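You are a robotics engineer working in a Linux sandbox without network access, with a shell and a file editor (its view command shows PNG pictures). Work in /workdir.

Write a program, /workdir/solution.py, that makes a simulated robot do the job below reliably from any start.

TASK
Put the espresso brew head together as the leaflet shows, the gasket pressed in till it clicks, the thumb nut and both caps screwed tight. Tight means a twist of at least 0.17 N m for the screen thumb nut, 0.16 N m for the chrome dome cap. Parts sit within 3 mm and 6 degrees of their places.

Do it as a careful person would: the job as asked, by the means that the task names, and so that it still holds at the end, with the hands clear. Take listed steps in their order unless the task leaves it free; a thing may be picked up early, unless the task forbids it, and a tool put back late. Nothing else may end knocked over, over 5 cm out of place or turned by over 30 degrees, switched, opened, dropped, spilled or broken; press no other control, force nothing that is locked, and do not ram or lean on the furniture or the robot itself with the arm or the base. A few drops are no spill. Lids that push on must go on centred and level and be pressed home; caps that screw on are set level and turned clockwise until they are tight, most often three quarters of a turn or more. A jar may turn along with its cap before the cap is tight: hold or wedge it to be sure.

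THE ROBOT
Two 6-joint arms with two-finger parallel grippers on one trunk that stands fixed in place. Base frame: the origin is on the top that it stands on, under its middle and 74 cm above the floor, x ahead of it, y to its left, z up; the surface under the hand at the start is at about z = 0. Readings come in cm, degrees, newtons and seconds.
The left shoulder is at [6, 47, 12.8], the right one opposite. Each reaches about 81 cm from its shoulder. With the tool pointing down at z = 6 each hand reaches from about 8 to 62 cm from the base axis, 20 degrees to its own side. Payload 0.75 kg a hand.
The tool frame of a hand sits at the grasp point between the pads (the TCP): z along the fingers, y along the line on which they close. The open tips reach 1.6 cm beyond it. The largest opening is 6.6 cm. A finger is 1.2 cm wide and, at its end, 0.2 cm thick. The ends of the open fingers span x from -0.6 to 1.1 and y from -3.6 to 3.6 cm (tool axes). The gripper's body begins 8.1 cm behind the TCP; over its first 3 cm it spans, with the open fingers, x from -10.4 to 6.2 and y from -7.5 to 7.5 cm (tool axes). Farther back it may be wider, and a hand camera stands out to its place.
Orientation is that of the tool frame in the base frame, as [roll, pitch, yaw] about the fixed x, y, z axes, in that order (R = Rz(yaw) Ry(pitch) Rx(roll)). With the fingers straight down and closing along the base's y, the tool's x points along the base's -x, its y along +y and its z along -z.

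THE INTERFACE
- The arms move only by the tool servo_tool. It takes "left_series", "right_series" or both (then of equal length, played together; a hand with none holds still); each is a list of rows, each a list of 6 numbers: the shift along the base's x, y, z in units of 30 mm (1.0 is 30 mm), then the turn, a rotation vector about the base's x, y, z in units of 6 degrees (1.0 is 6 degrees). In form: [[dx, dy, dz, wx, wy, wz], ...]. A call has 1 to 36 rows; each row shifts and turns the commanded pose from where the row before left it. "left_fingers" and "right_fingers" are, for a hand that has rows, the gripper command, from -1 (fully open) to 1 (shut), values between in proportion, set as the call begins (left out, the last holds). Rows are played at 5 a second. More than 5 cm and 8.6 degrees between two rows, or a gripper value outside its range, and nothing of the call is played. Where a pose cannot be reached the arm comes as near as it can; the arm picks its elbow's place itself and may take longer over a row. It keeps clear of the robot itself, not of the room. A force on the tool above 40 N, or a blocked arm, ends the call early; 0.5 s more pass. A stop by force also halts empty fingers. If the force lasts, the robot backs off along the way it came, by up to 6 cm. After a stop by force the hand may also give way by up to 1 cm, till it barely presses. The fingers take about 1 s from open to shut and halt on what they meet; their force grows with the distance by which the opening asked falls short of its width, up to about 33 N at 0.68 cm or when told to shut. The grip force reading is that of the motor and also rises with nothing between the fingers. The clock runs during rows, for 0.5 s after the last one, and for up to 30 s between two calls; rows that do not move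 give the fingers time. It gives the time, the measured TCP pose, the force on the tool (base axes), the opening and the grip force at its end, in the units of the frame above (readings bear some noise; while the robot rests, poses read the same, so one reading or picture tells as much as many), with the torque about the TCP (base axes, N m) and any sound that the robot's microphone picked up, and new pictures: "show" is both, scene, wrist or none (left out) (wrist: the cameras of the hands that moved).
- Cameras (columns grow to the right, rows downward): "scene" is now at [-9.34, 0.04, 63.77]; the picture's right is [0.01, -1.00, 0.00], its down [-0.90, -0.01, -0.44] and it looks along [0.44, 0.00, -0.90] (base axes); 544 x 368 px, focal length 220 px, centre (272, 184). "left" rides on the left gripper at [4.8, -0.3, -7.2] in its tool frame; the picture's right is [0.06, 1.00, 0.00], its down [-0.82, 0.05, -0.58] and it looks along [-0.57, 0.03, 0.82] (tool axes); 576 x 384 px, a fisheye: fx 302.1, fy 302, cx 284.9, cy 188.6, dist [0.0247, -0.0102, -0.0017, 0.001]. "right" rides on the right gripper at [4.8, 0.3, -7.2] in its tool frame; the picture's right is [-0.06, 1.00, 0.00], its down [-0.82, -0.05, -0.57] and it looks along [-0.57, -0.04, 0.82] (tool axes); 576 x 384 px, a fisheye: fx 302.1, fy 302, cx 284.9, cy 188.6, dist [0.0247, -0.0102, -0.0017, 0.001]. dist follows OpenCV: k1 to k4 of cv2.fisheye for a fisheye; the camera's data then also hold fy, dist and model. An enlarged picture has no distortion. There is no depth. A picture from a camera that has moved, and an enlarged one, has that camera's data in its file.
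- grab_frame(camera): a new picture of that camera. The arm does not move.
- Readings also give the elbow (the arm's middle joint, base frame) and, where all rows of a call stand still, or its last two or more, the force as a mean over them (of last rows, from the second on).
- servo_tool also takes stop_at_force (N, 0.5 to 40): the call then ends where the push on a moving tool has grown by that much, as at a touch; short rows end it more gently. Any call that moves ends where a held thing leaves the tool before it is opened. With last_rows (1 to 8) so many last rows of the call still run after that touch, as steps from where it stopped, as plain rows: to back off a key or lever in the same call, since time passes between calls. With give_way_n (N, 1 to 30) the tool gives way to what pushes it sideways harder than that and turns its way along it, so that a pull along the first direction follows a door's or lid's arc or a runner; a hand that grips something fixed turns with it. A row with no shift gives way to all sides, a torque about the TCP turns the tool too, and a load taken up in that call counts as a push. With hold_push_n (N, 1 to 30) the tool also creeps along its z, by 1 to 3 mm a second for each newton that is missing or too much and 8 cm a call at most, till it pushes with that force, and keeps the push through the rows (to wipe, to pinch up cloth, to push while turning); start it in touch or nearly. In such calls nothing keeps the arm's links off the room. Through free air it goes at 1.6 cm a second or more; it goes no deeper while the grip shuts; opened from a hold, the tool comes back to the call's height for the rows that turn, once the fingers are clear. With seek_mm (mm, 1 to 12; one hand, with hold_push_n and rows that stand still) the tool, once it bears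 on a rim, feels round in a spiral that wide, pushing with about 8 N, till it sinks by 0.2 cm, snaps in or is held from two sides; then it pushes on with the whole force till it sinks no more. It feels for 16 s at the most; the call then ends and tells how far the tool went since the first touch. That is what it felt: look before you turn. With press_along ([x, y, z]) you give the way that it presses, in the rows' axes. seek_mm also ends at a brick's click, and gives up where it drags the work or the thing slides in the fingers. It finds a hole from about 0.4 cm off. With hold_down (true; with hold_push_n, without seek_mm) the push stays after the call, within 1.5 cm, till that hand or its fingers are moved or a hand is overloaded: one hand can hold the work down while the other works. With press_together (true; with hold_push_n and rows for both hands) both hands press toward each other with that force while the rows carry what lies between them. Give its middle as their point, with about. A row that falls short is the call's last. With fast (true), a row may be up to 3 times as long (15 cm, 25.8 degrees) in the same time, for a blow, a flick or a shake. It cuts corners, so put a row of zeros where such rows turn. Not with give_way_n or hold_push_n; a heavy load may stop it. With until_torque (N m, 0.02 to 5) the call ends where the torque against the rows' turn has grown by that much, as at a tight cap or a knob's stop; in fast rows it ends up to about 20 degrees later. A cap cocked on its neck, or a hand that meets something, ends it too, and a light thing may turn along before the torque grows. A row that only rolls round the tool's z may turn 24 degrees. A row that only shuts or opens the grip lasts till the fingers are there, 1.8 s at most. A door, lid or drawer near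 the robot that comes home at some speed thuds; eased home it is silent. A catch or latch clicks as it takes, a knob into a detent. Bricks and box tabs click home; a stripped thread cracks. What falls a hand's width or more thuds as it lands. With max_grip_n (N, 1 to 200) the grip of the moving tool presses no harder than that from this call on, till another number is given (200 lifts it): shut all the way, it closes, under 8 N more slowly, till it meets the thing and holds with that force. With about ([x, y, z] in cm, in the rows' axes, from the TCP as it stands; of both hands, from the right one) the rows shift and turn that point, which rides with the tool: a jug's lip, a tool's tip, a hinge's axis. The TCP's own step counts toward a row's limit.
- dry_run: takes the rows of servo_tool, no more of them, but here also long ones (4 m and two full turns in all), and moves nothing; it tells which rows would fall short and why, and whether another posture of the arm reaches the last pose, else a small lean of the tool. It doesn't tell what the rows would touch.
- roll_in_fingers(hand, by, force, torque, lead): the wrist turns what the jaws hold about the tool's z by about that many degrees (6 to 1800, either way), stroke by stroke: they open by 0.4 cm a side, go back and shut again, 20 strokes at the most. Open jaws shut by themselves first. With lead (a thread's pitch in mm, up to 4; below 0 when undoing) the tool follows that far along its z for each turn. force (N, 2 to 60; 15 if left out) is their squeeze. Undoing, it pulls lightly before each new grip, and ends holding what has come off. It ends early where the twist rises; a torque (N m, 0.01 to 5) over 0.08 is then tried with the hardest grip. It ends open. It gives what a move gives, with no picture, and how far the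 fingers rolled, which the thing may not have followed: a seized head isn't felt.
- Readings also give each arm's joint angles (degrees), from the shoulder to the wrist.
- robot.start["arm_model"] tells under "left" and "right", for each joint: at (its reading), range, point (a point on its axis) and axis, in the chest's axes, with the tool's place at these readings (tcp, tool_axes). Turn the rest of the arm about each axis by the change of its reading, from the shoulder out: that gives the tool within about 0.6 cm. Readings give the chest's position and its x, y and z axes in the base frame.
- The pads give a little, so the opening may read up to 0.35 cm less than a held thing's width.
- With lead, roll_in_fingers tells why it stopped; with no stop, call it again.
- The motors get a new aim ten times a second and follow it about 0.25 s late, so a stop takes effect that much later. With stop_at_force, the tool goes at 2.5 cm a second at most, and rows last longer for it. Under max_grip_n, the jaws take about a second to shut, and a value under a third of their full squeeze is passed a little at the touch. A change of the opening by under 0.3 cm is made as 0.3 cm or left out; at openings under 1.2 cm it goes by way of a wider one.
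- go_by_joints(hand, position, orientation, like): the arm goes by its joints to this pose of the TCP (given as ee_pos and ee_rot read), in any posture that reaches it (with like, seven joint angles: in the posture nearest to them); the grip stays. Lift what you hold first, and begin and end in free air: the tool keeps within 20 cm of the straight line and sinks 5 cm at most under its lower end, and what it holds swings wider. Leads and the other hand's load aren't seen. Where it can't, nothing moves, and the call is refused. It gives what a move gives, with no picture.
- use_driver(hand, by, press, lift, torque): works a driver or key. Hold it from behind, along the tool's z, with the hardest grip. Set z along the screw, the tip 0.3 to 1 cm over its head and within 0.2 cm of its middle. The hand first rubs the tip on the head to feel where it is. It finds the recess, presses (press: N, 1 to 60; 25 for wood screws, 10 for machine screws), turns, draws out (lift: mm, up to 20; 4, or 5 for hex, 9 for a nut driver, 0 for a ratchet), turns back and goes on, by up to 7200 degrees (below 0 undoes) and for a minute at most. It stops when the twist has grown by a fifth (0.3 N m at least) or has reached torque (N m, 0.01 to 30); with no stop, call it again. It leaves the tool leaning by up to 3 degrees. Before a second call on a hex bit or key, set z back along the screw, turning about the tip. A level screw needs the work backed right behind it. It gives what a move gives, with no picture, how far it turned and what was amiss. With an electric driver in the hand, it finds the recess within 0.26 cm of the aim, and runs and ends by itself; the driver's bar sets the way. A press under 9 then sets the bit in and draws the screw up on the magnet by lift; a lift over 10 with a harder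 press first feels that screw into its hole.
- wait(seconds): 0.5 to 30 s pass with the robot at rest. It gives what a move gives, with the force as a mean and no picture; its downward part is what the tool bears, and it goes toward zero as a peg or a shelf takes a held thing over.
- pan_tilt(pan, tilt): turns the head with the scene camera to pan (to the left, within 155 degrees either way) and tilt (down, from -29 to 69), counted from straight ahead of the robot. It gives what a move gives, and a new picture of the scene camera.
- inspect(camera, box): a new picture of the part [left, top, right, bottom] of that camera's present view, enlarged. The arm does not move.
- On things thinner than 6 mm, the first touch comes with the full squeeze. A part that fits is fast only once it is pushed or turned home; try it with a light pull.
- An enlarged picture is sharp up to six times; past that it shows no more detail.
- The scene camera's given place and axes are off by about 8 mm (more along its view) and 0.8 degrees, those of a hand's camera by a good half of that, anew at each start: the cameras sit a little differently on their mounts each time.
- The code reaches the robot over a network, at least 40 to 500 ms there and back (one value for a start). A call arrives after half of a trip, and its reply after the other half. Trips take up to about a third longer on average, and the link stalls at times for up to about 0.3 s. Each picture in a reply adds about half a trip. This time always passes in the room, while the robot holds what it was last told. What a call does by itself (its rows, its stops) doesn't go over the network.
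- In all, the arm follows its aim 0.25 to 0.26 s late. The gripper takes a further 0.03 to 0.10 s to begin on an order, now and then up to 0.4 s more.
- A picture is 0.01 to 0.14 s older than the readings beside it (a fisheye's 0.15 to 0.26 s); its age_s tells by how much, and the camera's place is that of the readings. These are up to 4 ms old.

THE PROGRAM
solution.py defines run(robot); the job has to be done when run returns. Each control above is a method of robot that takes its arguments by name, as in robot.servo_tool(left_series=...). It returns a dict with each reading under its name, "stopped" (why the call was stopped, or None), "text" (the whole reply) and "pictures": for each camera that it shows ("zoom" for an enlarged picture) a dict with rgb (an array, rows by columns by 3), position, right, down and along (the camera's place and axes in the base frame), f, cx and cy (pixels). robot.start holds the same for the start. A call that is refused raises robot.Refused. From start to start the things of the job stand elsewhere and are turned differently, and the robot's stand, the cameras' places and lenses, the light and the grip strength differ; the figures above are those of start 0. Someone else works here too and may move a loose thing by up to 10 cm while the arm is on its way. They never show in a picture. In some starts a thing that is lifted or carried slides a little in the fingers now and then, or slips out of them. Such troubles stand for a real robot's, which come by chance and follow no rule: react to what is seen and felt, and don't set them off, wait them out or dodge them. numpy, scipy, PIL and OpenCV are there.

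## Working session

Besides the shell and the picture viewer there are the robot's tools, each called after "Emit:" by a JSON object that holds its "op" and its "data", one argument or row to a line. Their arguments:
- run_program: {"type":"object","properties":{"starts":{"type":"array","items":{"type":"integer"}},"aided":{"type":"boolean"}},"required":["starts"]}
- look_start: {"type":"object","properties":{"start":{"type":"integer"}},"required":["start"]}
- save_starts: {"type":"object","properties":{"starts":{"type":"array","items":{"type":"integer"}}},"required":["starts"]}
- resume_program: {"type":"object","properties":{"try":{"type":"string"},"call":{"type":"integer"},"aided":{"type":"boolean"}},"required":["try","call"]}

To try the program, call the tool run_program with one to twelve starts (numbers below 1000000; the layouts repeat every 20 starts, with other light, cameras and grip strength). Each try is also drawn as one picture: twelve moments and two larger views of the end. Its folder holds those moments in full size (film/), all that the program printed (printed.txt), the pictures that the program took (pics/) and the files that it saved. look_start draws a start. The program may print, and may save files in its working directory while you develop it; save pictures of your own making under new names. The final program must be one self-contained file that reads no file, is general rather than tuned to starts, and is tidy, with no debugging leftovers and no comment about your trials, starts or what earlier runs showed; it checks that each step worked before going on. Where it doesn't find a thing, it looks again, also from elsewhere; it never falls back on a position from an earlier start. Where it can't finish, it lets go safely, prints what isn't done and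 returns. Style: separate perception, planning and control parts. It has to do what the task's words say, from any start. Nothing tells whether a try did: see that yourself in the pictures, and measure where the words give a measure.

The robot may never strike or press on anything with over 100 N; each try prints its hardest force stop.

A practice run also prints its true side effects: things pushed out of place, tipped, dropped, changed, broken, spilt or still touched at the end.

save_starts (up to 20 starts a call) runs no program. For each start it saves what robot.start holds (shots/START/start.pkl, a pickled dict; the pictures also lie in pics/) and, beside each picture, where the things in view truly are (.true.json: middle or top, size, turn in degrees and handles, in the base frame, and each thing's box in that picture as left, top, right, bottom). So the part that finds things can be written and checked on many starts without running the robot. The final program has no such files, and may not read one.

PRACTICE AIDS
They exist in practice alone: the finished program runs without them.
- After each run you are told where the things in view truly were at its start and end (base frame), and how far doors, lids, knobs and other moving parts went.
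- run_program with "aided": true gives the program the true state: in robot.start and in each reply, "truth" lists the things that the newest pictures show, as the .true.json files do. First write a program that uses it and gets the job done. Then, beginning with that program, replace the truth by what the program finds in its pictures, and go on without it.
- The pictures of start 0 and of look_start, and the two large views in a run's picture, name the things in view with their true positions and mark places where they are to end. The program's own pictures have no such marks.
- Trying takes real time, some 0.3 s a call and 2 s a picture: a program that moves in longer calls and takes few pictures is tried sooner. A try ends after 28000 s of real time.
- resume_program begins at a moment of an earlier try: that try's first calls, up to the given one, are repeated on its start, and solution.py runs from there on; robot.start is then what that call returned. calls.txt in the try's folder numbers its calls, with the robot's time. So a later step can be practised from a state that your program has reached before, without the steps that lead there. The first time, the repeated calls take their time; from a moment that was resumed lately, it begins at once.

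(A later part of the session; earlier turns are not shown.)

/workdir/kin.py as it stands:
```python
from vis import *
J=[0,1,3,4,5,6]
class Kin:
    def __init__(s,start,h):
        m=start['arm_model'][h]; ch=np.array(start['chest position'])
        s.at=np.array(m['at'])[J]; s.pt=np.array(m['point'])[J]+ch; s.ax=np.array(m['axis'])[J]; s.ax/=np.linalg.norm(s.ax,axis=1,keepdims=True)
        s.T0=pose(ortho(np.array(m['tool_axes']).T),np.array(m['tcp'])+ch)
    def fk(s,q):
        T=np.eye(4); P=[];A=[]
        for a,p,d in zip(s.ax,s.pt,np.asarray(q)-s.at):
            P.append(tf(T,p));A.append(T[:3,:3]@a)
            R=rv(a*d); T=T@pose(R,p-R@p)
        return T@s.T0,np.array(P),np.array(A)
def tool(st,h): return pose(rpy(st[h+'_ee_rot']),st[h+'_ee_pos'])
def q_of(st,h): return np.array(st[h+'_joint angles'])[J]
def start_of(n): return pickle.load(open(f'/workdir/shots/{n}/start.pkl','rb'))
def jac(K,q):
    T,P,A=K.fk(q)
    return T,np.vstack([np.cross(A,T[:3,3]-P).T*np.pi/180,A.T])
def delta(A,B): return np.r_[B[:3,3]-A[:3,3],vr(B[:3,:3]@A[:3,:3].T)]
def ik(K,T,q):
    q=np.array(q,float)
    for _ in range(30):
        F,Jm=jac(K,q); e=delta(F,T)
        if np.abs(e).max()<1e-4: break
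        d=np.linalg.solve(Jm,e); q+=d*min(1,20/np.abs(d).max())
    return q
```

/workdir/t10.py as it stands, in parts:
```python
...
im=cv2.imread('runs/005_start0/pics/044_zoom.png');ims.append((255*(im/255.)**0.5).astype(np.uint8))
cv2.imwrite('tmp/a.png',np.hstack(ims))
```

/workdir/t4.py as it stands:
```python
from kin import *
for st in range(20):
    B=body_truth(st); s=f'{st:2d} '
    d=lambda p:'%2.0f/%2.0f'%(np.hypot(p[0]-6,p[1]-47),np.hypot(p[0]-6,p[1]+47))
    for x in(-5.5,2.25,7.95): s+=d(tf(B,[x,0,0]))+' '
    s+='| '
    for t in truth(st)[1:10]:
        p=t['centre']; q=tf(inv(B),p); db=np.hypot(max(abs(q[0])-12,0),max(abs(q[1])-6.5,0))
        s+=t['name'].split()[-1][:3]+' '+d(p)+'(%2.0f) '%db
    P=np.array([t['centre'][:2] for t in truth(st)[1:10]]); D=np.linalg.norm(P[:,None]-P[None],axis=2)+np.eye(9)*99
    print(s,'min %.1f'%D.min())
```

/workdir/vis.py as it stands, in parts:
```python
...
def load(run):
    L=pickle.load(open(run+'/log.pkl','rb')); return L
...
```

```bash
cd /workdir && ls -la && ls runs src tmp | head -100 && cat src/a_geometry.py
```

```text
total 108
drwxr-xr-x  9 agent agent 4096 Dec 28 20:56 .
drwxr-xr-x 22 root  root  4096 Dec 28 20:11 ..
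drwxr-xr-x  2 agent agent 4096 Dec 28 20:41 __pycache__
-rw-r--r--  1 agent agent 2763 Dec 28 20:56 collect.py
-rw-r--r--  1 agent agent 2874 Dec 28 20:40 dev.py
-rw-r--r--  1 agent agent 1705 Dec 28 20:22 geo0.py
-rw-r--r--  1 agent agent 1191 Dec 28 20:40 kin.py
-rw-r--r--  1 agent agent  639 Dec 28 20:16 mont.py
drwxr-xr-x  2 agent agent 4096 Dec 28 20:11 pics
drwxr-xr-x 22 agent agent 4096 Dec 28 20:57 runs
drwxr-xr-x 22 agent agent 4096 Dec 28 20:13 shots
-rw-r--r--  1 agent agent 2763 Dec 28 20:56 solution.py
drwxr-xr-x  3 agent agent 4096 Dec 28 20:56 src
drwxr-xr-x  3 agent agent 4096 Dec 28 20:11 start0
-rw-r--r--  1 agent agent  885 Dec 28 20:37 t1.py
-rw-r--r--  1 agent agent 1109 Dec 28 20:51 t10.py
-rw-r--r--  1 agent agent  786 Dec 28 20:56 t11.py
-rw-r--r--  1 agent agent 2046 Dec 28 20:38 t2.py
-rw-r--r--  1 agent agent  444 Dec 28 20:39 t3.py
-rw-r--r--  1 agent agent  553 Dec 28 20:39 t4.py
-rw-r--r--  1 agent agent 1153 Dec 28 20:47 t5.py
-rw-r--r--  1 agent agent  615 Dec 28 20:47 t6.py
-rw-r--r--  1 agent agent 2897 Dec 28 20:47 t7.py
-rw-r--r--  1 agent agent  832 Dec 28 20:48 t8.py
-rw-r--r--  1 agent agent 1383 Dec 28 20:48 t9.py
drwxr-xr-x  2 agent agent 4096 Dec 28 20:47 tmp
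-rw-r--r--  1 agent agent 3702 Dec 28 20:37 vis.py
runs:
002_start1
003_start0
004_start0
005_start0
006_start0
006_start2
007_start0
007_start14
008_start14
009_start14
010_start20
010_start21
010_start22
010_start23
010_start24
010_start25
010_start26
010_start27
010_start28
010_start29

src:
__pycache__
a_geometry.py

tmp:
D.pkl
a.png
b.png
c.png
fits.pkl
"""Puts the espresso brew head together with two arms and their hand cameras.

Lengths are in cm, angles in degrees, poses are 4 x 4 matrices. The file runs from the general
to the particular: geometry, the things, perception, the arm model, planning, control, the job.
"""
from dataclasses import dataclass, field

import cv2
import numpy as np
from numpy.linalg import inv, norm
from scipy.optimize import least_squares, linear_sum_assignment
from scipy.spatial.transform import Rotation

# ======================================================================================
# Geometry
# ======================================================================================

UP = np.array([0.0, 0.0, 1.0])


def unit(v):
    return v / np.maximum(norm(v, axis=-1, keepdims=True), 1e-9)


def turn(vector):
    """The rotation matrix of a rotation vector."""
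    return cv2.Rodrigues(np.radians(np.asarray(vector, float)))[0]


def turn_of(matrix):
    """The rotation vector of a rotation matrix."""
    return Rotation.from_matrix(matrix).as_rotvec(degrees=True)


def pose(position=(0, 0, 0), rotation=np.eye(3)):
    result = np.eye(4)
    result[:3, :3], result[:3, 3] = rotation, position
    return result


def pivot(point, vector):
    """The motion that turns about a point by a rotation vector."""
    rotation = turn(vector)
    return pose(point - rotation @ point, rotation)


def carry(frame, points):
    """Points given in a frame, expressed in that frame's parent."""
    return np.asarray(points, float) @ frame[:3, :3].T + frame[:3, 3]


def step_between(start, end):
    """The shift and the rotation vector that lead from one pose to another."""
    return np.r_[end[:3, 3] - start[:3, 3], turn_of(end[:3, :3] @ start[:3, :3].T)]


def stepped(start, step):
    return pose(start[:3, 3] + step[:3], turn(step[3:]) @ start[:3, :3])


def raised(frame, height):
    return pose(UP * height) @ frame


def heading(v):
    return np.degrees(np.arctan2(v[1], v[0]))


def towards(degrees):
    return np.array([np.cos(np.radians(degrees)), np.sin(np.radians(degrees)), 0.0])


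def wrap(degrees):
    return (degrees + 180.0) % 360.0 - 180.0


def angle_between(a, b):
    return np.degrees(np.arctan2(norm(np.cross(a, b)), np.dot(a, b)))


def turn_onto(a, b):
    """The smallest rotation vector that takes direction a to direction b."""
    return unit(np.cross(a, b)) * angle_between(a, b)


def fingers_down(yaw, lean=0.0):
    """Tool axes with the camera facing yaw and the fingers leaning that way from straight down."""
    return turn(UP * yaw) @ turn([0, -lean, 0]) @ np.diag([-1.0, 1.0, -1.0])


def box_corners(xs, ys, zs):
    return np.array([[x, y, z] for x in xs for y in ys for z in zs], float)
```

```bash
cd /workdir && cat dev.py && cat collect.py && cat vis.py
```

```text
import numpy as np, pickle, time, os
from scipy.spatial.transform import Rotation as Rot
def rpy(r): return Rot.from_euler('xyz',r,degrees=True).as_matrix()
def down(yaw,pitch=0,roll=0):
    """tool pointing down; yaw 0 = camera looks along +x"""
    return Rot.from_euler('z',yaw,degrees=True).as_matrix()@Rot.from_euler('y',pitch,degrees=True).as_matrix()@Rot.from_euler('x',roll,degrees=True).as_matrix()@np.diag([-1.,1,-1])
class D:
    def __init__(s,robot):
        s.r=robot; s.last=robot.start; s.log=[]
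    def pose(s,h): return np.array(s.last[h+'_ee_pos']), rpy(s.last[h+'_ee_rot'])
    def call(s,name,tag='',**k):
        t=time.time()
        r=getattr(s.r,name)(**k)
        if 'left_ee_pos' in r: s.last=r
        s.log.append(dict(name=name,tag=tag,args=k,reply=r,state={a:b for a,b in s.last.items() if a!='pictures'},real=time.time()-t))
        return r
    def rows(s,h,dp,dr=(0,0,0),n=None,hold=0,step=2.5):
        dp=np.array(dp,float); dr=np.array(dr,float)
        if n is None: n=int(max(1,np.ceil(np.linalg.norm(dp)/step),np.ceil(np.linalg.norm(dr)/7)))
        return [list(dp/3/n)+list(dr/6/n)]*n+[[0]*6]*hold
    def rel(s,h,dp,dr=(0,0,0),n=None,hold=0,tag='',step=2.5,**k):
        R=s.rows(h,dp,dr,n,hold,step)
        while R:
            r=s.call('servo_tool',tag=tag,**{h+'_series':R[:36]},**k); R=R[36:]
        return r
    def go(s,h,p,R,hold=2,**k):
        p0,R0=s.pose(h)
        return s.rel(h,np.array(p)-p0,Rot.from_matrix(R@R0.T).as_rotvec(degrees=True),hold=hold,**k)
    def brief(s,h,tag=''):
        l=s.last
        print(tag,l['time_s'],l[h+'_ee_pos'],l[h+'_ee_rot'],'F',l[h+'_contact_force'],'T',l[h+'_torque'],'gap',l[h+'_finger_gap'],l[h+'_gripper_force'],l['stopped'] or '')
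    def save(s,name='log.pkl'):
        pickle.dump(s.log,open(name,'wb'))
import kin
class D2(D):
    def __init__(s,robot):
        super().__init__(robot)
        s.K={h:kin.Kin(robot.start,h) for h in('left','right')}
        s.cmd={h:kin.tool(robot.start,h) for h in s.K}
    def to(s,h,T,hold=2,step=3.5,n=None,**k):
        e=kin.delta(s.cmd[h],T)
        r=s.rel(h,e[:3],e[3:],hold=hold,step=step,n=n,**k)
        s.cmd[h]=T.copy(); s.log[-1]['cmd']=T.copy(); s.log[-1]['hand']=h
        if 'out of reach' in r['text'] or r['stopped']:
            print('SHORT',[x for x in r['text'].split('\n') if 'reach' in x],r['stopped']); s.cmd[h]=kin.tool(r,h)
        return r
    def zoom(s,h,X,half,tag=None):
        """zoom on base point X (by readings), half angle in fisheye px"""
        M=kin.inv(kin.tool(s.r.start,h))@kin.View(s.r.start['pictures'][h]).T
        Y=kin.tf(kin.inv(kin.tool(s.last,h)@M),X); r=np.hypot(*Y[:2]); u=Y[:2]/r*np.arctan2(r,Y[2])*302+[285,188.6]
        b=[max(0,u[0]-half),max(0,u[1]-half),min(576,u[0]+half),min(384,u[1]+half)]
        return s.call('inspect',tag=tag or h,camera=h,box=[int(x) for x in b])
import sys,pickle
sys.path.insert(0,'/workdir'); sys.path.insert(0,'/workdir/src')
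from a_geometry import *
from dev import D2
import kin
def run(robot):
    d=D2(robot)
    T=list(robot.start['truth'])
    import json
    c=[np.array(t['centre']) for t in T if t['name']=='brew head body'][0]*[1,1,0.6]
    def go(h,P,hold=2,**k):
        sh=np.array([6,47 if h=='left' else -47,12.8]); A=d.cmd[h]
        ya=lambda X:wrap(heading(X[:3,1])-90-heading(X[:3,3]-sh))
        if abs(ya(A)-ya(P))>120:
            m=(A[:3,3]+P[:3,3])/2; d.to(h,pose(m,fingers_down(heading(m-sh)+(ya(A)+ya(P))/2)),hold=0)
        d.to(h,P,hold=hold,**k)
    for h,sg in(('left',1),('right',-1)):
        p=d.cmd[h][:3,3]; go(h,pose([min(p[0],33),p[1],30],fingers_down(0)),hold=0); go(h,pose([26,44*sg,32],fingers_down(0)),hold=0)
    for h,sg in(('left',1),('right',-1)):
        sh=np.array([6,47*sg,12.8])
        for p,yaw in (([30,38,34],-90),([32,17,31],-90),([20,20,33],-150),([40,24,31],-30)):
            go(h,pose(np.multiply(p,[1,sg,1]),fingers_down(yaw*sg)))
            d.call('inspect',tag='survey '+h,camera=h,box=[90,0,480,190])
            if p[1] in(38,17):
                Tc=kin.View(d.log[-1]['reply']['pictures']['zoom']).T
                for t in T:
                    y=carry(inv(kin.tool(d.last,h)),t['centre'])
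                    if t['name'] in('brew head body','leaflet'): continue
                    if (p[1]==38 and t['centre'][1]*sg>22) or (p[1]==17 and 22>=t['centre'][1]*sg>0):
                        try: d.zoom(h,t['centre'],50,tag='far '+h+' '+t['name'])
                        except robot.Refused as e: print(e)
        D=norm((c-sh)[:2]); a0=heading(c-sh)
        for r,da,z,roll in((46,0,30,0),(42,22,28,35),(42,-16,33,-35),(24,0,40,0)):
            eye=sh*[1,1,0]+min(r,D-5)*towards(a0+da*sg)+z*UP
            eye[0]=max(eye[0],13)
            v=c-eye; R=fingers_down(heading(v),angle_between(v,-UP)-14)@turn([0,0,roll*sg])
            go(h,pose(eye-R@[4.8,0,-7.2],R))
            d.zoom(h,c,np.clip(302*14/norm(v),60,190),tag='body '+h)
        go(h,pose([26,30*sg,22],fingers_down(0)),hold=0)
        for t in T:
            p=np.array(t['centre'])
            if t['name'] in('brew head body','leaflet') or p[1]*sg<=0 or not 22<norm((p-sh)[:2])<54 or norm(p[:2])<17 or norm((p-c)[:2])<19 or p[0]>44: continue
            R=fingers_down(heading(p-sh)); top=2*p[2]
            go(h,pose([p[0],p[1],16],R),hold=0)
            for z in (top+7,top+3.2):
                go(h,pose([p[0],p[1],z],R))
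                d.zoom(h,p,np.clip(302*(t['size'][0]/2+t['size'][2]/4+1.5)/(z-p[2]+7.5),50,170),tag='near '+h+' '+t['name'])
            go(h,pose([p[0],p[1],16],R),hold=0)
        go(h,pose([26,44*sg,28],fingers_down(0)),hold=0)
    d.save()
import numpy as np, cv2, pickle, json
from scipy.spatial.transform import Rotation as Rot
def rpy(r): return Rot.from_euler('xyz',r,degrees=True).as_matrix()
def pose(R,p):
    T=np.eye(4); T[:3,:3]=R; T[:3,3]=p; return T
def tf(T,X): return np.asarray(X)@T[:3,:3].T+T[:3,3]
inv=np.linalg.inv
def ortho(R):
    u,_,v=np.linalg.svd(R); return u@v
def rz(a): return Rot.from_euler('z',a,degrees=True).as_matrix()
def rv(v): return Rot.from_rotvec(v,degrees=True).as_matrix()
def vr(R): return Rot.from_matrix(R).as_rotvec(degrees=True)
class View:
    def __init__(s,pic):
        s.rgb=np.ascontiguousarray(pic['rgb']); s.img=cv2.GaussianBlur(s.rgb.astype(np.float32),(0,0),0.7)
        s.f=pic['f']; s.c=np.array([pic['cx'],pic['cy']])-0.5
        s.T=pose(ortho(np.array([pic['right'],pic['down'],pic['along']]).T),pic['position'])
        s.h,s.w=s.rgb.shape[:2]
    def pix(s,Y): return Y[...,:2]/np.maximum(Y[...,2:],0.05)*s.f+s.c
    def sample(s,uv,img=None):
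        uv=uv.astype(np.float32)
        return cv2.remap(s.img if img is None else img,uv[...,0],uv[...,1],cv2.INTER_LINEAR,borderMode=cv2.BORDER_REPLICATE)
    def inside(s,uv,m=2): return (uv[...,0]>m)&(uv[...,0]<s.w-1-m)&(uv[...,1]>m)&(uv[...,1]<s.h-1-m)
def board_edges(cam,hb=1.4,e=0.05,n=40):
    X=[];N=[]
    for ax,half,other in((0,12,6.5),(1,6.5,12)):
        for sg in(-1,1):
            t=np.linspace(-other+0.5,other-0.5,n)
            P=np.zeros((n,3)); P[:,ax]=sg*(half-e); P[:,1-ax]=t
            P[:,2]=e if sg*cam[ax]>half else hb-e
            d=np.zeros((n,3)); d[:,1-ax]=1; o=np.zeros((n,3)); o[:,ax]=sg
            X.append(P);N.append(np.stack([d,o],1))
    return np.vstack(X),np.vstack(N)
def normals(v,T,X,D):
    u=v.pix(tf(T,X)); t=v.pix(tf(T,X+0.01*D[:,0]))-u; o=v.pix(tf(T,X+0.01*D[:,1]))-u
    n=np.stack([t[:,1],-t[:,0]],1); n/=np.linalg.norm(n,axis=1,keepdims=True)+1e-12
    n*=np.sign((n*o).sum(1))[:,None]
    return u,n
def wood_edge(v,u,n,w):
    s=np.arange(-w-5,w+6)
    uv=u[:,None]+s[None,:,None]*n[:,None]
    P=v.sample(uv)
    ch=(P[...,0]-P[...,1])/(P[...,0]+P[...,1]+20)
    ok=v.inside(uv)&(P.max(-1)>25)
    wood=(ch>0.05)&ok; teal=(ch<-0.04)&ok
    sc=np.where(wood[:,0:-10]&wood[:,2:-8]&teal[:,8:-2]&teal[:,10:],ch[:,4:-6]-ch[:,6:-4],0)
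    sc=sc*np.exp(-0.5*(s[5:-5]/(w*0.8))**2)
    k=sc.argmax(1); good=sc.max(1)>0.02
    d=P[...,0]-P[...,1]; i=np.arange(len(u))[:,None]; seg=d[i,k[:,None]+np.arange(2,9)]
    fr=np.clip((seg-seg[:,-1:])/(seg[:,:1]-seg[:,-1:]+1e-6),0,1)
    return s[5:-5][k]-3.5+fr.sum(1),good
def solve(v,T,X,n,target,sig,prior=None,it=4):
    for _ in range(it):
        Y=tf(T,X); r=((v.pix(Y)-target)*n).sum(1)
        g=np.c_[n*v.f/Y[:,2:],-(n*Y[:,:2]).sum(1)*v.f/Y[:,2]**2]
        J=np.c_[g,np.cross(Y,g)]
        w=1/(1+(r/sig)**2)/sig**2
        H=(J*w[:,None]).T@J+np.diag([1,1,1,100,100,100])*0.05; b=(J*w[:,None]).T@r
        d=-np.linalg.solve(H,b)
        T=pose(Rot.from_rotvec(d[3:]).as_matrix(),d[:3])@T
    return T,r,H
def fit_board(v,T,hb=1.4,ws=(70,50,30,15,8,4,3)):
    for w in ws:
        X,D=board_edges(inv(T)[:3,3],hb)
        m=tf(T,X)[:,2]>2; X,D=X[m],D[m]
        u,n=normals(v,T,X,D); off,ok=wood_edge(v,u,n,w)
        T,r,H=solve(v,T,X[ok],n[ok],(u+off[:,None]*n)[ok],max(w/5,0.7))
    return T,r,H
def circle(x,r,z,n=90):
    a=np.arange(n)*2*np.pi/n; c,s=np.cos(a),np.sin(a)
    return np.c_[x+r*c,r*s,np.full(n,z)],np.stack([np.c_[-s,c,0*a],np.c_[c,s,0*a]],1)
def load(run):
    L=pickle.load(open(run+'/log.pkl','rb')); return L
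def truth(start): return json.load(open(f'/workdir/shots/{start%20}/pics/000_scene.true.json'))['things']
def body_truth(start):
    t=truth(start)[0]; return pose(rz(t['yaw']),t['centre'][:2]+[0])
```

```bash
cd /workdir && cat kin.py && cat t9.py && cat t7.py && cat mont.py
```

```text
from vis import *
J=[0,1,3,4,5,6]
class Kin:
    def __init__(s,start,h):
        m=start['arm_model'][h]; ch=np.array(start['chest position'])
        s.at=np.array(m['at'])[J]; s.pt=np.array(m['point'])[J]+ch; s.ax=np.array(m['axis'])[J]; s.ax/=np.linalg.norm(s.ax,axis=1,keepdims=True)
        s.T0=pose(ortho(np.array(m['tool_axes']).T),np.array(m['tcp'])+ch)
    def fk(s,q):
        T=np.eye(4); P=[];A=[]
        for a,p,d in zip(s.ax,s.pt,np.asarray(q)-s.at):
            P.append(tf(T,p));A.append(T[:3,:3]@a)
            R=rv(a*d); T=T@pose(R,p-R@p)
        return T@s.T0,np.array(P),np.array(A)
def tool(st,h): return pose(rpy(st[h+'_ee_rot']),st[h+'_ee_pos'])
def q_of(st,h): return np.array(st[h+'_joint angles'])[J]
def start_of(n): return pickle.load(open(f'/workdir/shots/{n}/start.pkl','rb'))
def jac(K,q):
    T,P,A=K.fk(q)
    return T,np.vstack([np.cross(A,T[:3,3]-P).T*np.pi/180,A.T])
def delta(A,B): return np.r_[B[:3,3]-A[:3,3],vr(B[:3,:3]@A[:3,:3].T)]
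def ik(K,T,q):
    q=np.array(q,float)
    for _ in range(30):
        F,Jm=jac(K,q); e=delta(F,T)
        if np.abs(e).max()<1e-4: break
        d=np.linalg.solve(Jm,e); q+=d*min(1,20/np.abs(d).max())
    return q
from kin import *
from scipy.optimize import least_squares
np.set_printoptions(precision=2,suppress=True,linewidth=200,formatter={'float':lambda x:'%5.2f'%x})
D=pickle.load(open('tmp/D.pkl','rb'))
def model(K,q,x):
    T,P,A=K.fk(q); d=x[:6].copy()
    def lever(j,X): return np.cross(X-P[j],[0,0,-1])@A[j]
    d[1]+=x[12]*lever(1,P[2])/30+x[13]*lever(1,P[4])/50
    d[2]+=x[14]*lever(2,P[4])/30
    d[3]+=x[15]*lever(3,T[:3,3])/20
    d[4]+=x[16]*lever(4,T[:3,3])/20
    return K.fk(q+d)[0]@inv(T)
for st in (0,2,14):
  S=start_of(st)
  for h in('left','right'):
    K=Kin(S,h); DD=[d for d in D if d['st']==st and d['h']==h]; B=body_truth(st)
    if len(DD)<5: continue
    def errs(x):
        E=[]
        for d in DD:
            C=model(K,q_of(d['state'],h),x)@d['v'].T@pose(rv(x[9:12]),x[6:9])
            M=d['T']@inv(inv(C)@B@pose(rz(x[17]),[x[18],x[19],0])); E.append(np.r_[M[:3,3],vr(M[:3,:3])])
        return np.array(E)
    sig=np.r_[[4]*6,[0.4]*3,[0.5]*3,[1]*5,0.4,0.04,0.04]
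    W=[np.linalg.cholesky(inv(inv(d['H'])*4+np.diag([0.03]*3+[0.1]*3)**2)).T for d in DD]
    s=least_squares(lambda x:np.r_[np.concatenate([w@e for w,e in zip(W,errs(x))]),x/sig],np.zeros(20),loss='soft_l1',f_scale=2)
    print(st,h,len(DD),'dq',s.x[:6],'mount',s.x[6:12],'sag',s.x[12:17]); E=errs(s.x); print('  rms',E.std(0),'med',np.median(abs(E),0))
    if st==0 and h=='left': print(E)
from kin import *
from scipy.optimize import least_squares
from scipy.sparse import lil_matrix
np.set_printoptions(precision=3,suppress=True,linewidth=200)
HB=1.6
def any_edge(v,u,n,w):
    s=np.arange(-w-1,w+1.01,0.5)
    uv=u[:,None]+s[None,:,None]*n[:,None]; P=v.sample(uv)
    g=np.linalg.norm(P[:,2:]-P[:,:-2],axis=-1); s=s[1:-1]
    k=(g*np.exp(-0.5*(s/w)**2))[:,1:-1].argmax(1)+1; i=np.arange(len(u))
    a,b,c=g[i,k-1],g[i,k],g[i,k+1]
    ok=(b>8)&(b>=a)&(b>=c)&v.inside(uv).all(1)&(P.max(-1).min(1)>18)
    return s[k]+0.25*(a-c)/np.minimum(a-2*b+c,-1e-6),ok
D=[]
for run,st in (('006',0),('006',2),('007',0),('007',14)):
    B=body_truth(st)
    for l in load(f'runs/{run}_start{st}'):
        if l['name']!='inspect': continue
        v=View(l['reply']['pictures']['zoom']); h=l['tag']
        T,r,H=fit_board(v,inv(v.T)@B,HB,(110,80,50,30,15,8,4,3)); sd=np.sqrt(np.diag(inv(H)))
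        if len(r)>60 and np.median(abs(r))<0.5 and sd[3:].max()<0.006: D.append(dict(v=v,T=T,h=h,st=st,run=run,state=l['state']))
print(len(D))
# x index, r, z
names=['rim_o','rim_i','p1_o','p1_i','p1_b','p2_o','p2_i','p2_b']; xi=[0,0,1,1,1,2,2,2]
m=np.array([-5.5,2.25,7.95, 3.56,5.62, 2.87,5.58, 1.16,7.1, 0.98,7.12, 1.56,6.3, 1.14,7.36, 0.76,7.36, 1.54,6.6, HB])
for it,w in enumerate((5,3,3,2)):
    obs=[]
    for k,d in enumerate(D):
        v,T=d['v'],d['T']; X,N=board_edges(inv(T)[:3,3],m[-1]); u,n=normals(v,T,X,N); off,ok=wood_edge(v,u,n,3); ok&=tf(T,X)[:,2]>2
        o=[(-1,X[ok],n[ok],(u+off[:,None]*n)[ok])]
        for c in range(8):
            X,N=circle(m[xi[c]],m[3+2*c],m[4+2*c],40); u,n=normals(v,T,X,N); ww=max(1,round(w*v.f/tf(T,X)[:,2].mean()/40)); off,ok=any_edge(v,u,n,ww)
            o.append((c,N[ok,1],n[ok],(u+off[:,None]*n)[ok]))
        obs.append(o)
    def resk(k,m,d):
        T=pose(rv(d[3:]),d[:3])@D[k]['T']; r=[]
        for c,X,n,t in obs[k]:
            if c<0: X=X.copy(); X[X[:,2]>1,2]=m[-1]-0.05
            else: X=X*m[3+2*c]+[m[xi[c]],0,m[4+2*c]]
            r.append(((D[k]['v'].pix(tf(T,X))-t)*n).sum(1))
        return np.concatenate(r)
    for _ in range(4):
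        S=np.zeros((len(m),len(m)));g=np.zeros(len(m));keep=[]
        for k in range(len(D)):
            r=resk(k,m,np.zeros(6)); Jm=np.array([(resk(k,m+1e-4*e,np.zeros(6))-r)/1e-4 for e in np.eye(len(m))]).T; Jd=np.array([(resk(k,m,1e-4*e)-r)/1e-4 for e in np.eye(6)]).T
            wt=1/(1+(r/0.7)**2); A=(Jd*wt[:,None]).T@Jd; Bm=(Jd*wt[:,None]).T@Jm; b=(Jd*wt[:,None]).T@r
            S+=(Jm*wt[:,None]).T@Jm-Bm.T@inv(A)@Bm; g+=(Jm*wt[:,None]).T@r-Bm.T@inv(A)@b; keep.append((A,Bm,b))
        dm=-np.linalg.solve(S,g); m=m+dm
        for k,(A,Bm,b) in enumerate(keep):
            d=-inv(A)@(b+Bm@dm); D[k]['T']=pose(rv(d[3:]),d[:3])@D[k]['T']; D[k]['H']=A
    print(m, np.median(np.abs(np.concatenate([resk(k,m,np.zeros(6)) for k in range(len(D))]))))
pickle.dump(D,open('tmp/D.pkl','wb'))
import sys, cv2, numpy as np
# usage: mont.py out cols scale files...
out,cols,sc=sys.argv[1],int(sys.argv[2]),float(sys.argv[3])
ims=[]
for f in sys.argv[4:]:
    im=cv2.imread(f)
    im=cv2.resize(im,None,fx=sc,fy=sc,interpolation=cv2.INTER_CUBIC if sc>1 else cv2.INTER_AREA)
    cv2.putText(im,f.split('/')[-1][:-4],(3,12),cv2.FONT_HERSHEY_SIMPLEX,0.4,(0,255,255),1)
    ims.append(im)
h=max(i.shape[0] for i in ims); w=max(i.shape[1] for i in ims)
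rows=(len(ims)+cols-1)//cols
M=np.zeros((rows*h,cols*w,3),np.uint8)
for k,im in enumerate(ims):
    M[k//cols*h:k//cols*h+im.shape[0],k%cols*w:k%cols*w+im.shape[1]]=im
cv2.imwrite(out,M)
```

```bash
cd /workdir && ls start0/pics runs/010_start20 runs/010_start20/pics | head -80; python3 t4.py; python3 -c "
import json;print(json.dumps(json.load(open('shots/0/pics/000_scene.true.json')))[:3000])"
```

```text
runs/010_start20:
calls.txt
film
film.png
log.pkl
pics
printed.txt
solution.py

runs/010_start20/pics:
000_left.json
000_left.png
000_right.json
000_right.png
000_scene.json
000_scene.png
007_zoom.json
007_zoom.png
008_zoom.json
008_zoom.png
009_zoom.json
009_zoom.png
010_zoom.json
010_zoom.png
013_zoom.json
013_zoom.png
014_zoom.json
014_zoom.png
016_zoom.json
016_zoom.png
019_zoom.json
019_zoom.png
021_zoom.json
021_zoom.png
024_zoom.json
024_zoom.png
028_zoom.json
028_zoom.png
030_zoom.json
030_zoom.png
035_zoom.json
035_zoom.png
038_zoom.json
038_zoom.png
042_zoom.json
042_zoom.png
045_zoom.json
045_zoom.png
050_zoom.json
050_zoom.png
051_zoom.json
051_zoom.png
052_zoom.json
052_zoom.png
053_zoom.json
053_zoom.png
055_zoom.json
055_zoom.png
056_zoom.json
056_zoom.png
057_zoom.json
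057_zoom.png
060_zoom.json
060_zoom.png
062_zoom.json
062_zoom.png
065_zoom.json
065_zoom.png
067_zoom.json
067_zoom.png
071_zoom.json
071_zoom.png
074_zoom.json
074_zoom.png
079_zoom.json
079_zoom.png
081_zoom.json
081_zoom.png
086_zoom.json
086_zoom.png
 0 39/60 46/53 51/47 | dif 28/77(10) scr 20/75(18) pin 58/50( 7) spr 81/36(23) fil 75/27(18) gas 31/90(22) nut 40/54( 7) cap 76/34(18) cap 63/31(11)  min 6.4
 1 57/44 62/45 66/46 | dif 35/60(13) scr 55/66(15) pin 81/14(23) spr 80/44( 7) fil 59/35( 9) gas 28/81(30) nut 38/69(18) cap 73/24(13) cap 75/32( 8)  min 10.6
 2 55/53 58/46 61/40 | dif 37/57(18) scr 33/72(15) pin 89/16(23) spr 73/23(14) fil 66/30( 8) gas 32/84(24) nut 27/69(21) cap 78/31( 9) cap 78/16(21)  min 7.2
 3 52/45 51/51 51/55 | dif 46/79(18) scr 24/79(22) pin 87/46(29) spr 75/45(17) fil 71/55(13) gas 35/81(19) nut 43/71( 9) cap 90/25(31) cap 70/29(11)  min 9.2
 4 57/47 64/41 70/36 | dif 40/78(23) scr 29/73(23) pin 91/44(17) spr 85/40(10) fil 73/22(11) gas 41/63(11) nut 48/47(11) cap 66/51( 5) cap 92/31(18)  min 6.9
 5 55/65 60/58 65/54 | dif 37/83(16) scr 18/83(27) pin 90/35(26) spr 83/13(34) fil 65/35(14) gas 31/70(15) nut 62/83(11) cap 61/42( 9) cap 75/48( 6)  min 7.3
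 6 61/52 60/46 59/42 | dif 33/63(19) scr 41/85(27) pin 88/13(24) spr 73/23(12) fil 90/18(25) gas 44/61(10) nut 36/74(21) cap 86/35(20) cap 50/45( 9)  min 5.4
 7 66/45 58/50 53/55 | dif 26/70(21) scr 30/95(37) pin 68/28(13) spr 75/35( 4) fil 57/39(10) gas 30/86(29) nut 35/71(16) cap 80/18(18) cap 45/52( 8)  min 8.6
 8 72/41 66/47 61/52 | dif 40/58(15) scr 42/80(26) pin 90/22(16) spr 61/37(11) fil 79/28( 5) gas 46/65(12) nut 37/58(24) cap 55/44( 9) cap 96/23(22)  min 6.0
 9 50/53 54/57 57/60 | dif 28/69(14) scr 29/75(17) pin 61/44( 5) spr 68/51( 6) fil 87/38(28) gas 46/49( 8) nut 42/77(14) cap 82/29(27) cap 78/48(16)  min 9.0
10 43/58 49/50 54/45 | dif 27/75(11) scr 24/72( 9) pin 84/26(24) spr 75/31(15) fil 68/42( 8) gas 36/94(29) nut 63/59(17) cap 92/38(31) cap 69/25(16)  min 7.7
11 50/49 53/52 56/55 | dif 25/69(18) scr 31/84(27) pin 62/32(14) spr 95/28(37) fil 69/46( 6) gas 40/63( 7) nut 43/52( 4) cap 69/27(15) cap 81/32(22)  min 11.8
12 50/47 47/54 45/59 | dif 35/73( 9) scr 32/84(19) pin 65/53(14) spr 79/16(22) fil 63/33( 5) gas 21/73(20) nut 57/62( 8) cap 83/31(25) cap 72/44(19)  min 10.1
13 69/40 68/35 67/32 | dif 44/55(17) scr 60/51( 5) pin 93/21(20) spr 75/20(15) fil 81/30( 6) gas 33/71(32) nut 24/71(37) cap 49/48(11) cap 83/23(10)  min 7.1
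14 50/50 55/51 59/52 | dif 33/66( 9) scr 30/75(18) pin 90/23(30) spr 69/28(16) fil 70/39( 8) gas 42/71(13) nut 27/86(29) cap 85/35(20) cap 63/31(13)  min 8.5
15 51/51 55/43 59/38 | dif 61/60(10) scr 29/82(23) pin 88/27(22) spr 70/56(17) fil 79/38(18) gas 50/73(17) nut 32/71(12) cap 87/46(29) cap 88/35(25)  min 8.0
16 63/44 57/52 53/57 | dif 47/51( 8) scr 39/63( 6) pin 83/19(20) spr 70/25(14) fil 77/45( 8) gas 27/78(21) nut 33/63(16) cap 79/27(13) cap 88/28(19)  min 8.0
17 44/55 50/54 55/53 | dif 29/65(11) scr 35/71(10) pin 66/37(10) spr 74/35(15) fil 93/13(39) gas 43/90(30) nut 20/74(15) cap 83/42(22) cap 72/42(10)  min 6.5
18 55/60 47/64 42/67 | dif 18/76(21) scr 16/84(22) pin 77/48(16) spr 83/19(32) fil 72/49(11) gas 25/75(12) nut 38/86(11) cap 74/41(15) cap 65/31(25)  min 5.1
19 55/51 47/56 41/61 | dif 33/77( 9) scr 36/91(23) pin 78/42(16) spr 60/35(15) fil 75/61(17) gas 52/75(16) nut 23/85(20) cap 94/43(32) cap 92/36(31)  min 7.0
{"time_s": 0.0, "things": [{"name": "brew head body", "centre": [20.9, 5.8, 4.1], "size": [24.0, 13.0, 8.1], "yaw": -103.0, "tilt": 0, "foot_top_z": [0.0, 8.1], "box": [211, 164, 294, 216]}, {"name": "brass diffuser", "centre": [26.0, 27.3, 0.8], "size": [4.0, 3.8, 1.6], "yaw": -55.0, "tilt": 0, "foot_top_z": [0.0, 1.6], "box": [183, 169, 197, 181]}, {"name": "shower screen", "centre": [1.2, 27.9, 0.6], "size": [4.4, 4.4, 1.2], "yaw": -77.0, "tilt": 0, "foot_top_z": [0.0, 1.2], "box": [164, 244, 182, 261]}, {"name": "brass valve pin", "centre": [32.6, -4.3, 2.0], "size": [1.8, 1.8, 4.0], "yaw": 72.0, "tilt": 0, "foot_top_z": [0.0, 4.0], "box": [282, 151, 287, 161]}, {"name": "valve spring", "centre": [36.5, -27.5, 1.2], "size": [1.8, 1.7, 2.4], "yaw": 90.0, "tilt": 0, "foot_top_z": [0.0, 2.4], "box": [347, 144, 353, 152]}, {"name": "blue jet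 filter", "centre": [23.2, -25.7, 2.0], "size": [1.4, 1.4, 4.0], "yaw": 155.0, "tilt": 0, "foot_top_z": [0.0, 4.0], "box": [348, 176, 356, 185]}, {"name": "group gasket", "centre": [35.5, 37.5, 0.8], "size": [5.6, 5.5, 1.5], "yaw": -24.0, "tilt": 0, "foot_top_z": [0.0, 1.5], "box": [157, 144, 174, 160]}, {"name": "screen thumb nut", "centre": [7.7, 6.9, 0.7], "size": [2.4, 2.3, 1.4], "yaw": 90.0, "tilt": 0, "foot_top_z": [0.0, 1.4], "box": [244, 225, 252, 233]}, {"name": "chrome dome cap", "centre": [30.9, -24.3, 1.7], "size": [3.2, 3.2, 3.3], "yaw": -39.0, "tilt": 0, "foot_top_z": [0.0, 3.3], "box": [338, 155, 349, 167]}, {"name": "chrome dome cap", "centre": [11.4, -16.0, 1.7], "size": [3.2, 3.2, 3.3], "yaw": 17.0, "tilt": 0, "foot_top_z": [0.0, 3.3], "box": [319, 210, 331, 223]}, {"name": "leaflet", "centre": [51.6, 5.0, 13.3], "size": [42.0, 19.3, 26.5], "yaw": -101.0, "tilt": 0, "foot_top_z": [0.0, 26.5], "box": [190, 33, 325, 145]}]}
```

View /workdir/start0/pics/000_scene.png

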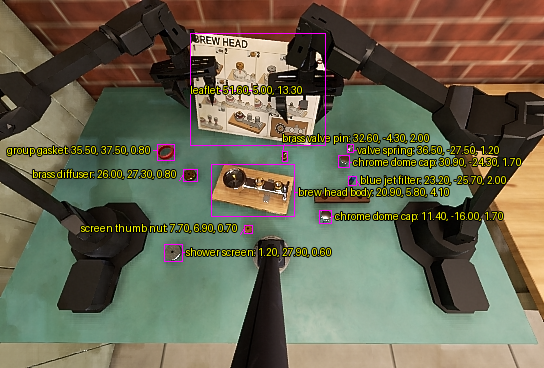

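```bash
cd /workdir && cat > sheet.py <<'EOF'
import sys,pickle,cv2,numpy as np
def sheet(ims,cols,size,out,labels=None):
    rows=(len(ims)+cols-1)//cols
    M=np.zeros((rows*size,cols*size,3),np.uint8)
    for k,im in enumerate(ims):
        s=size/max(im.shape[:2]); im=cv2.resize(np.ascontiguousarray(im),None,fx=s,fy=s,interpolation=cv2.INTER_AREA if s<1 else cv2.INTER_CUBIC)[:size,:size]
        im=np.ascontiguousarray(im)
        if labels: cv2.putText(im,str(labels[k]),(2,11),cv2.FONT_HERSHEY_SIMPLEX,0.38,(255,255,0),1)
        M[k//cols*size:k//cols*size+im.shape[0],k%cols*size:k%cols*size+im.shape[1]]=im
    cv2.imwrite(out,M[...,::-1])
if __name__=='__main__':
    tag,cols,size=sys.argv[1],int(sys.argv[2]),int(sys.argv[3])
    ims=[];lab=[]
    for run in sys.argv[4:]:
        for i,l in enumerate(pickle.load(open(f'runs/{run}/log.pkl','rb'))):
            if l['name']=='inspect' and all(t in l['tag'] for t in tag.split(',')):
                ims.append(l['reply']['pictures']['zoom']['rgb']); lab.append(run[-2:]+' %d '%i+l['tag'])
    print(len(ims)); sheet(ims,cols,size,'tmp/a.png',lab)
EOF
python3 sheet.py survey 4 400 010_start20
```

```text
8
```

View /workdir/tmp/a.png

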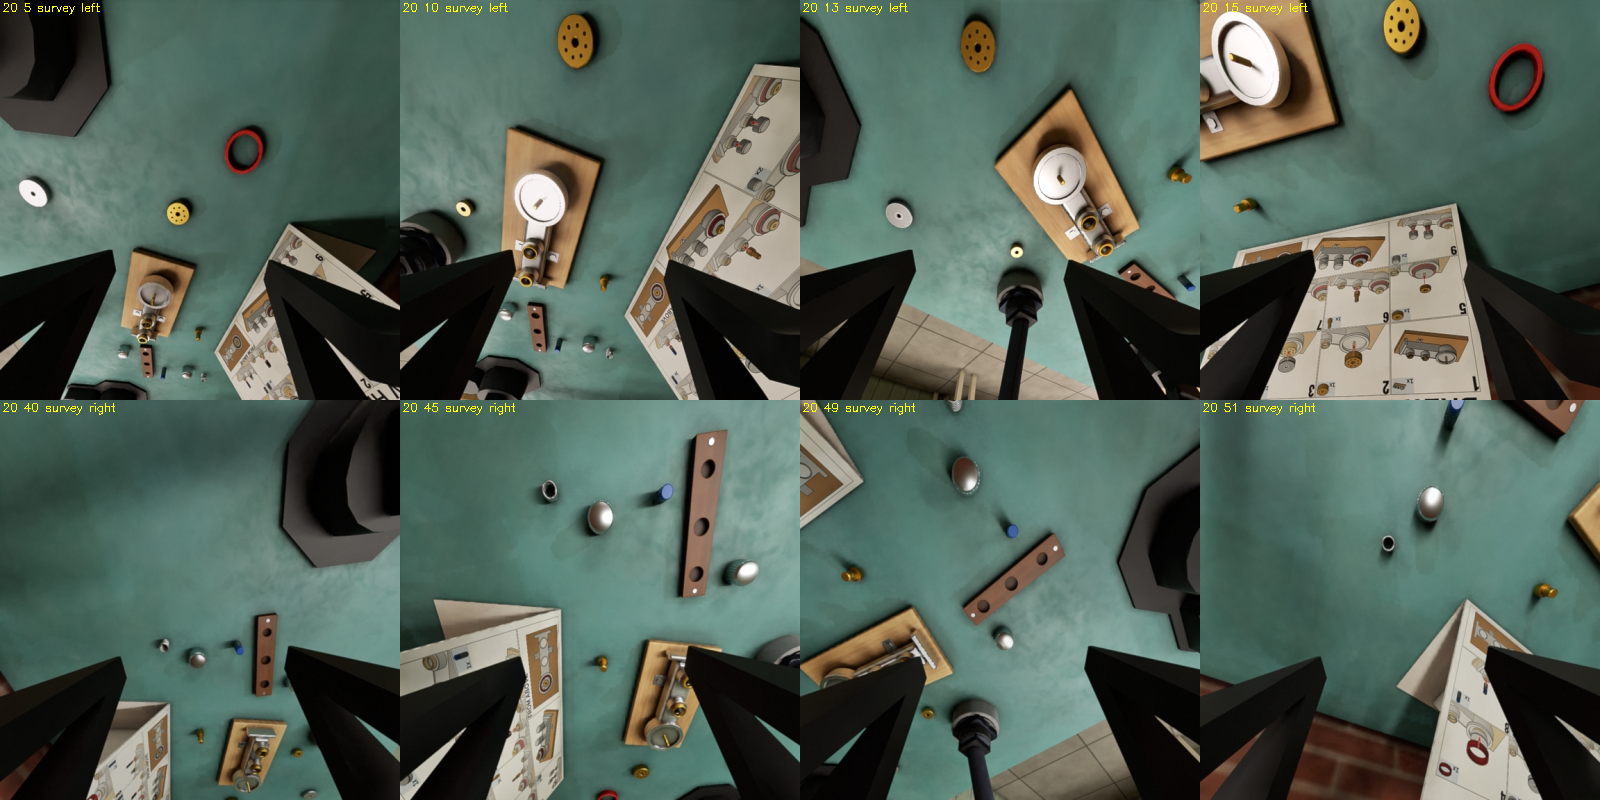

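```bash
cd /workdir && python3 sheet.py near 8 200 010_start20 010_start21 010_start23 010_start25 && cp tmp/a.png tmp/b.png && python3 sheet.py body 6 260 010_start20 010_start25 010_start27
```

```text
44
24
```

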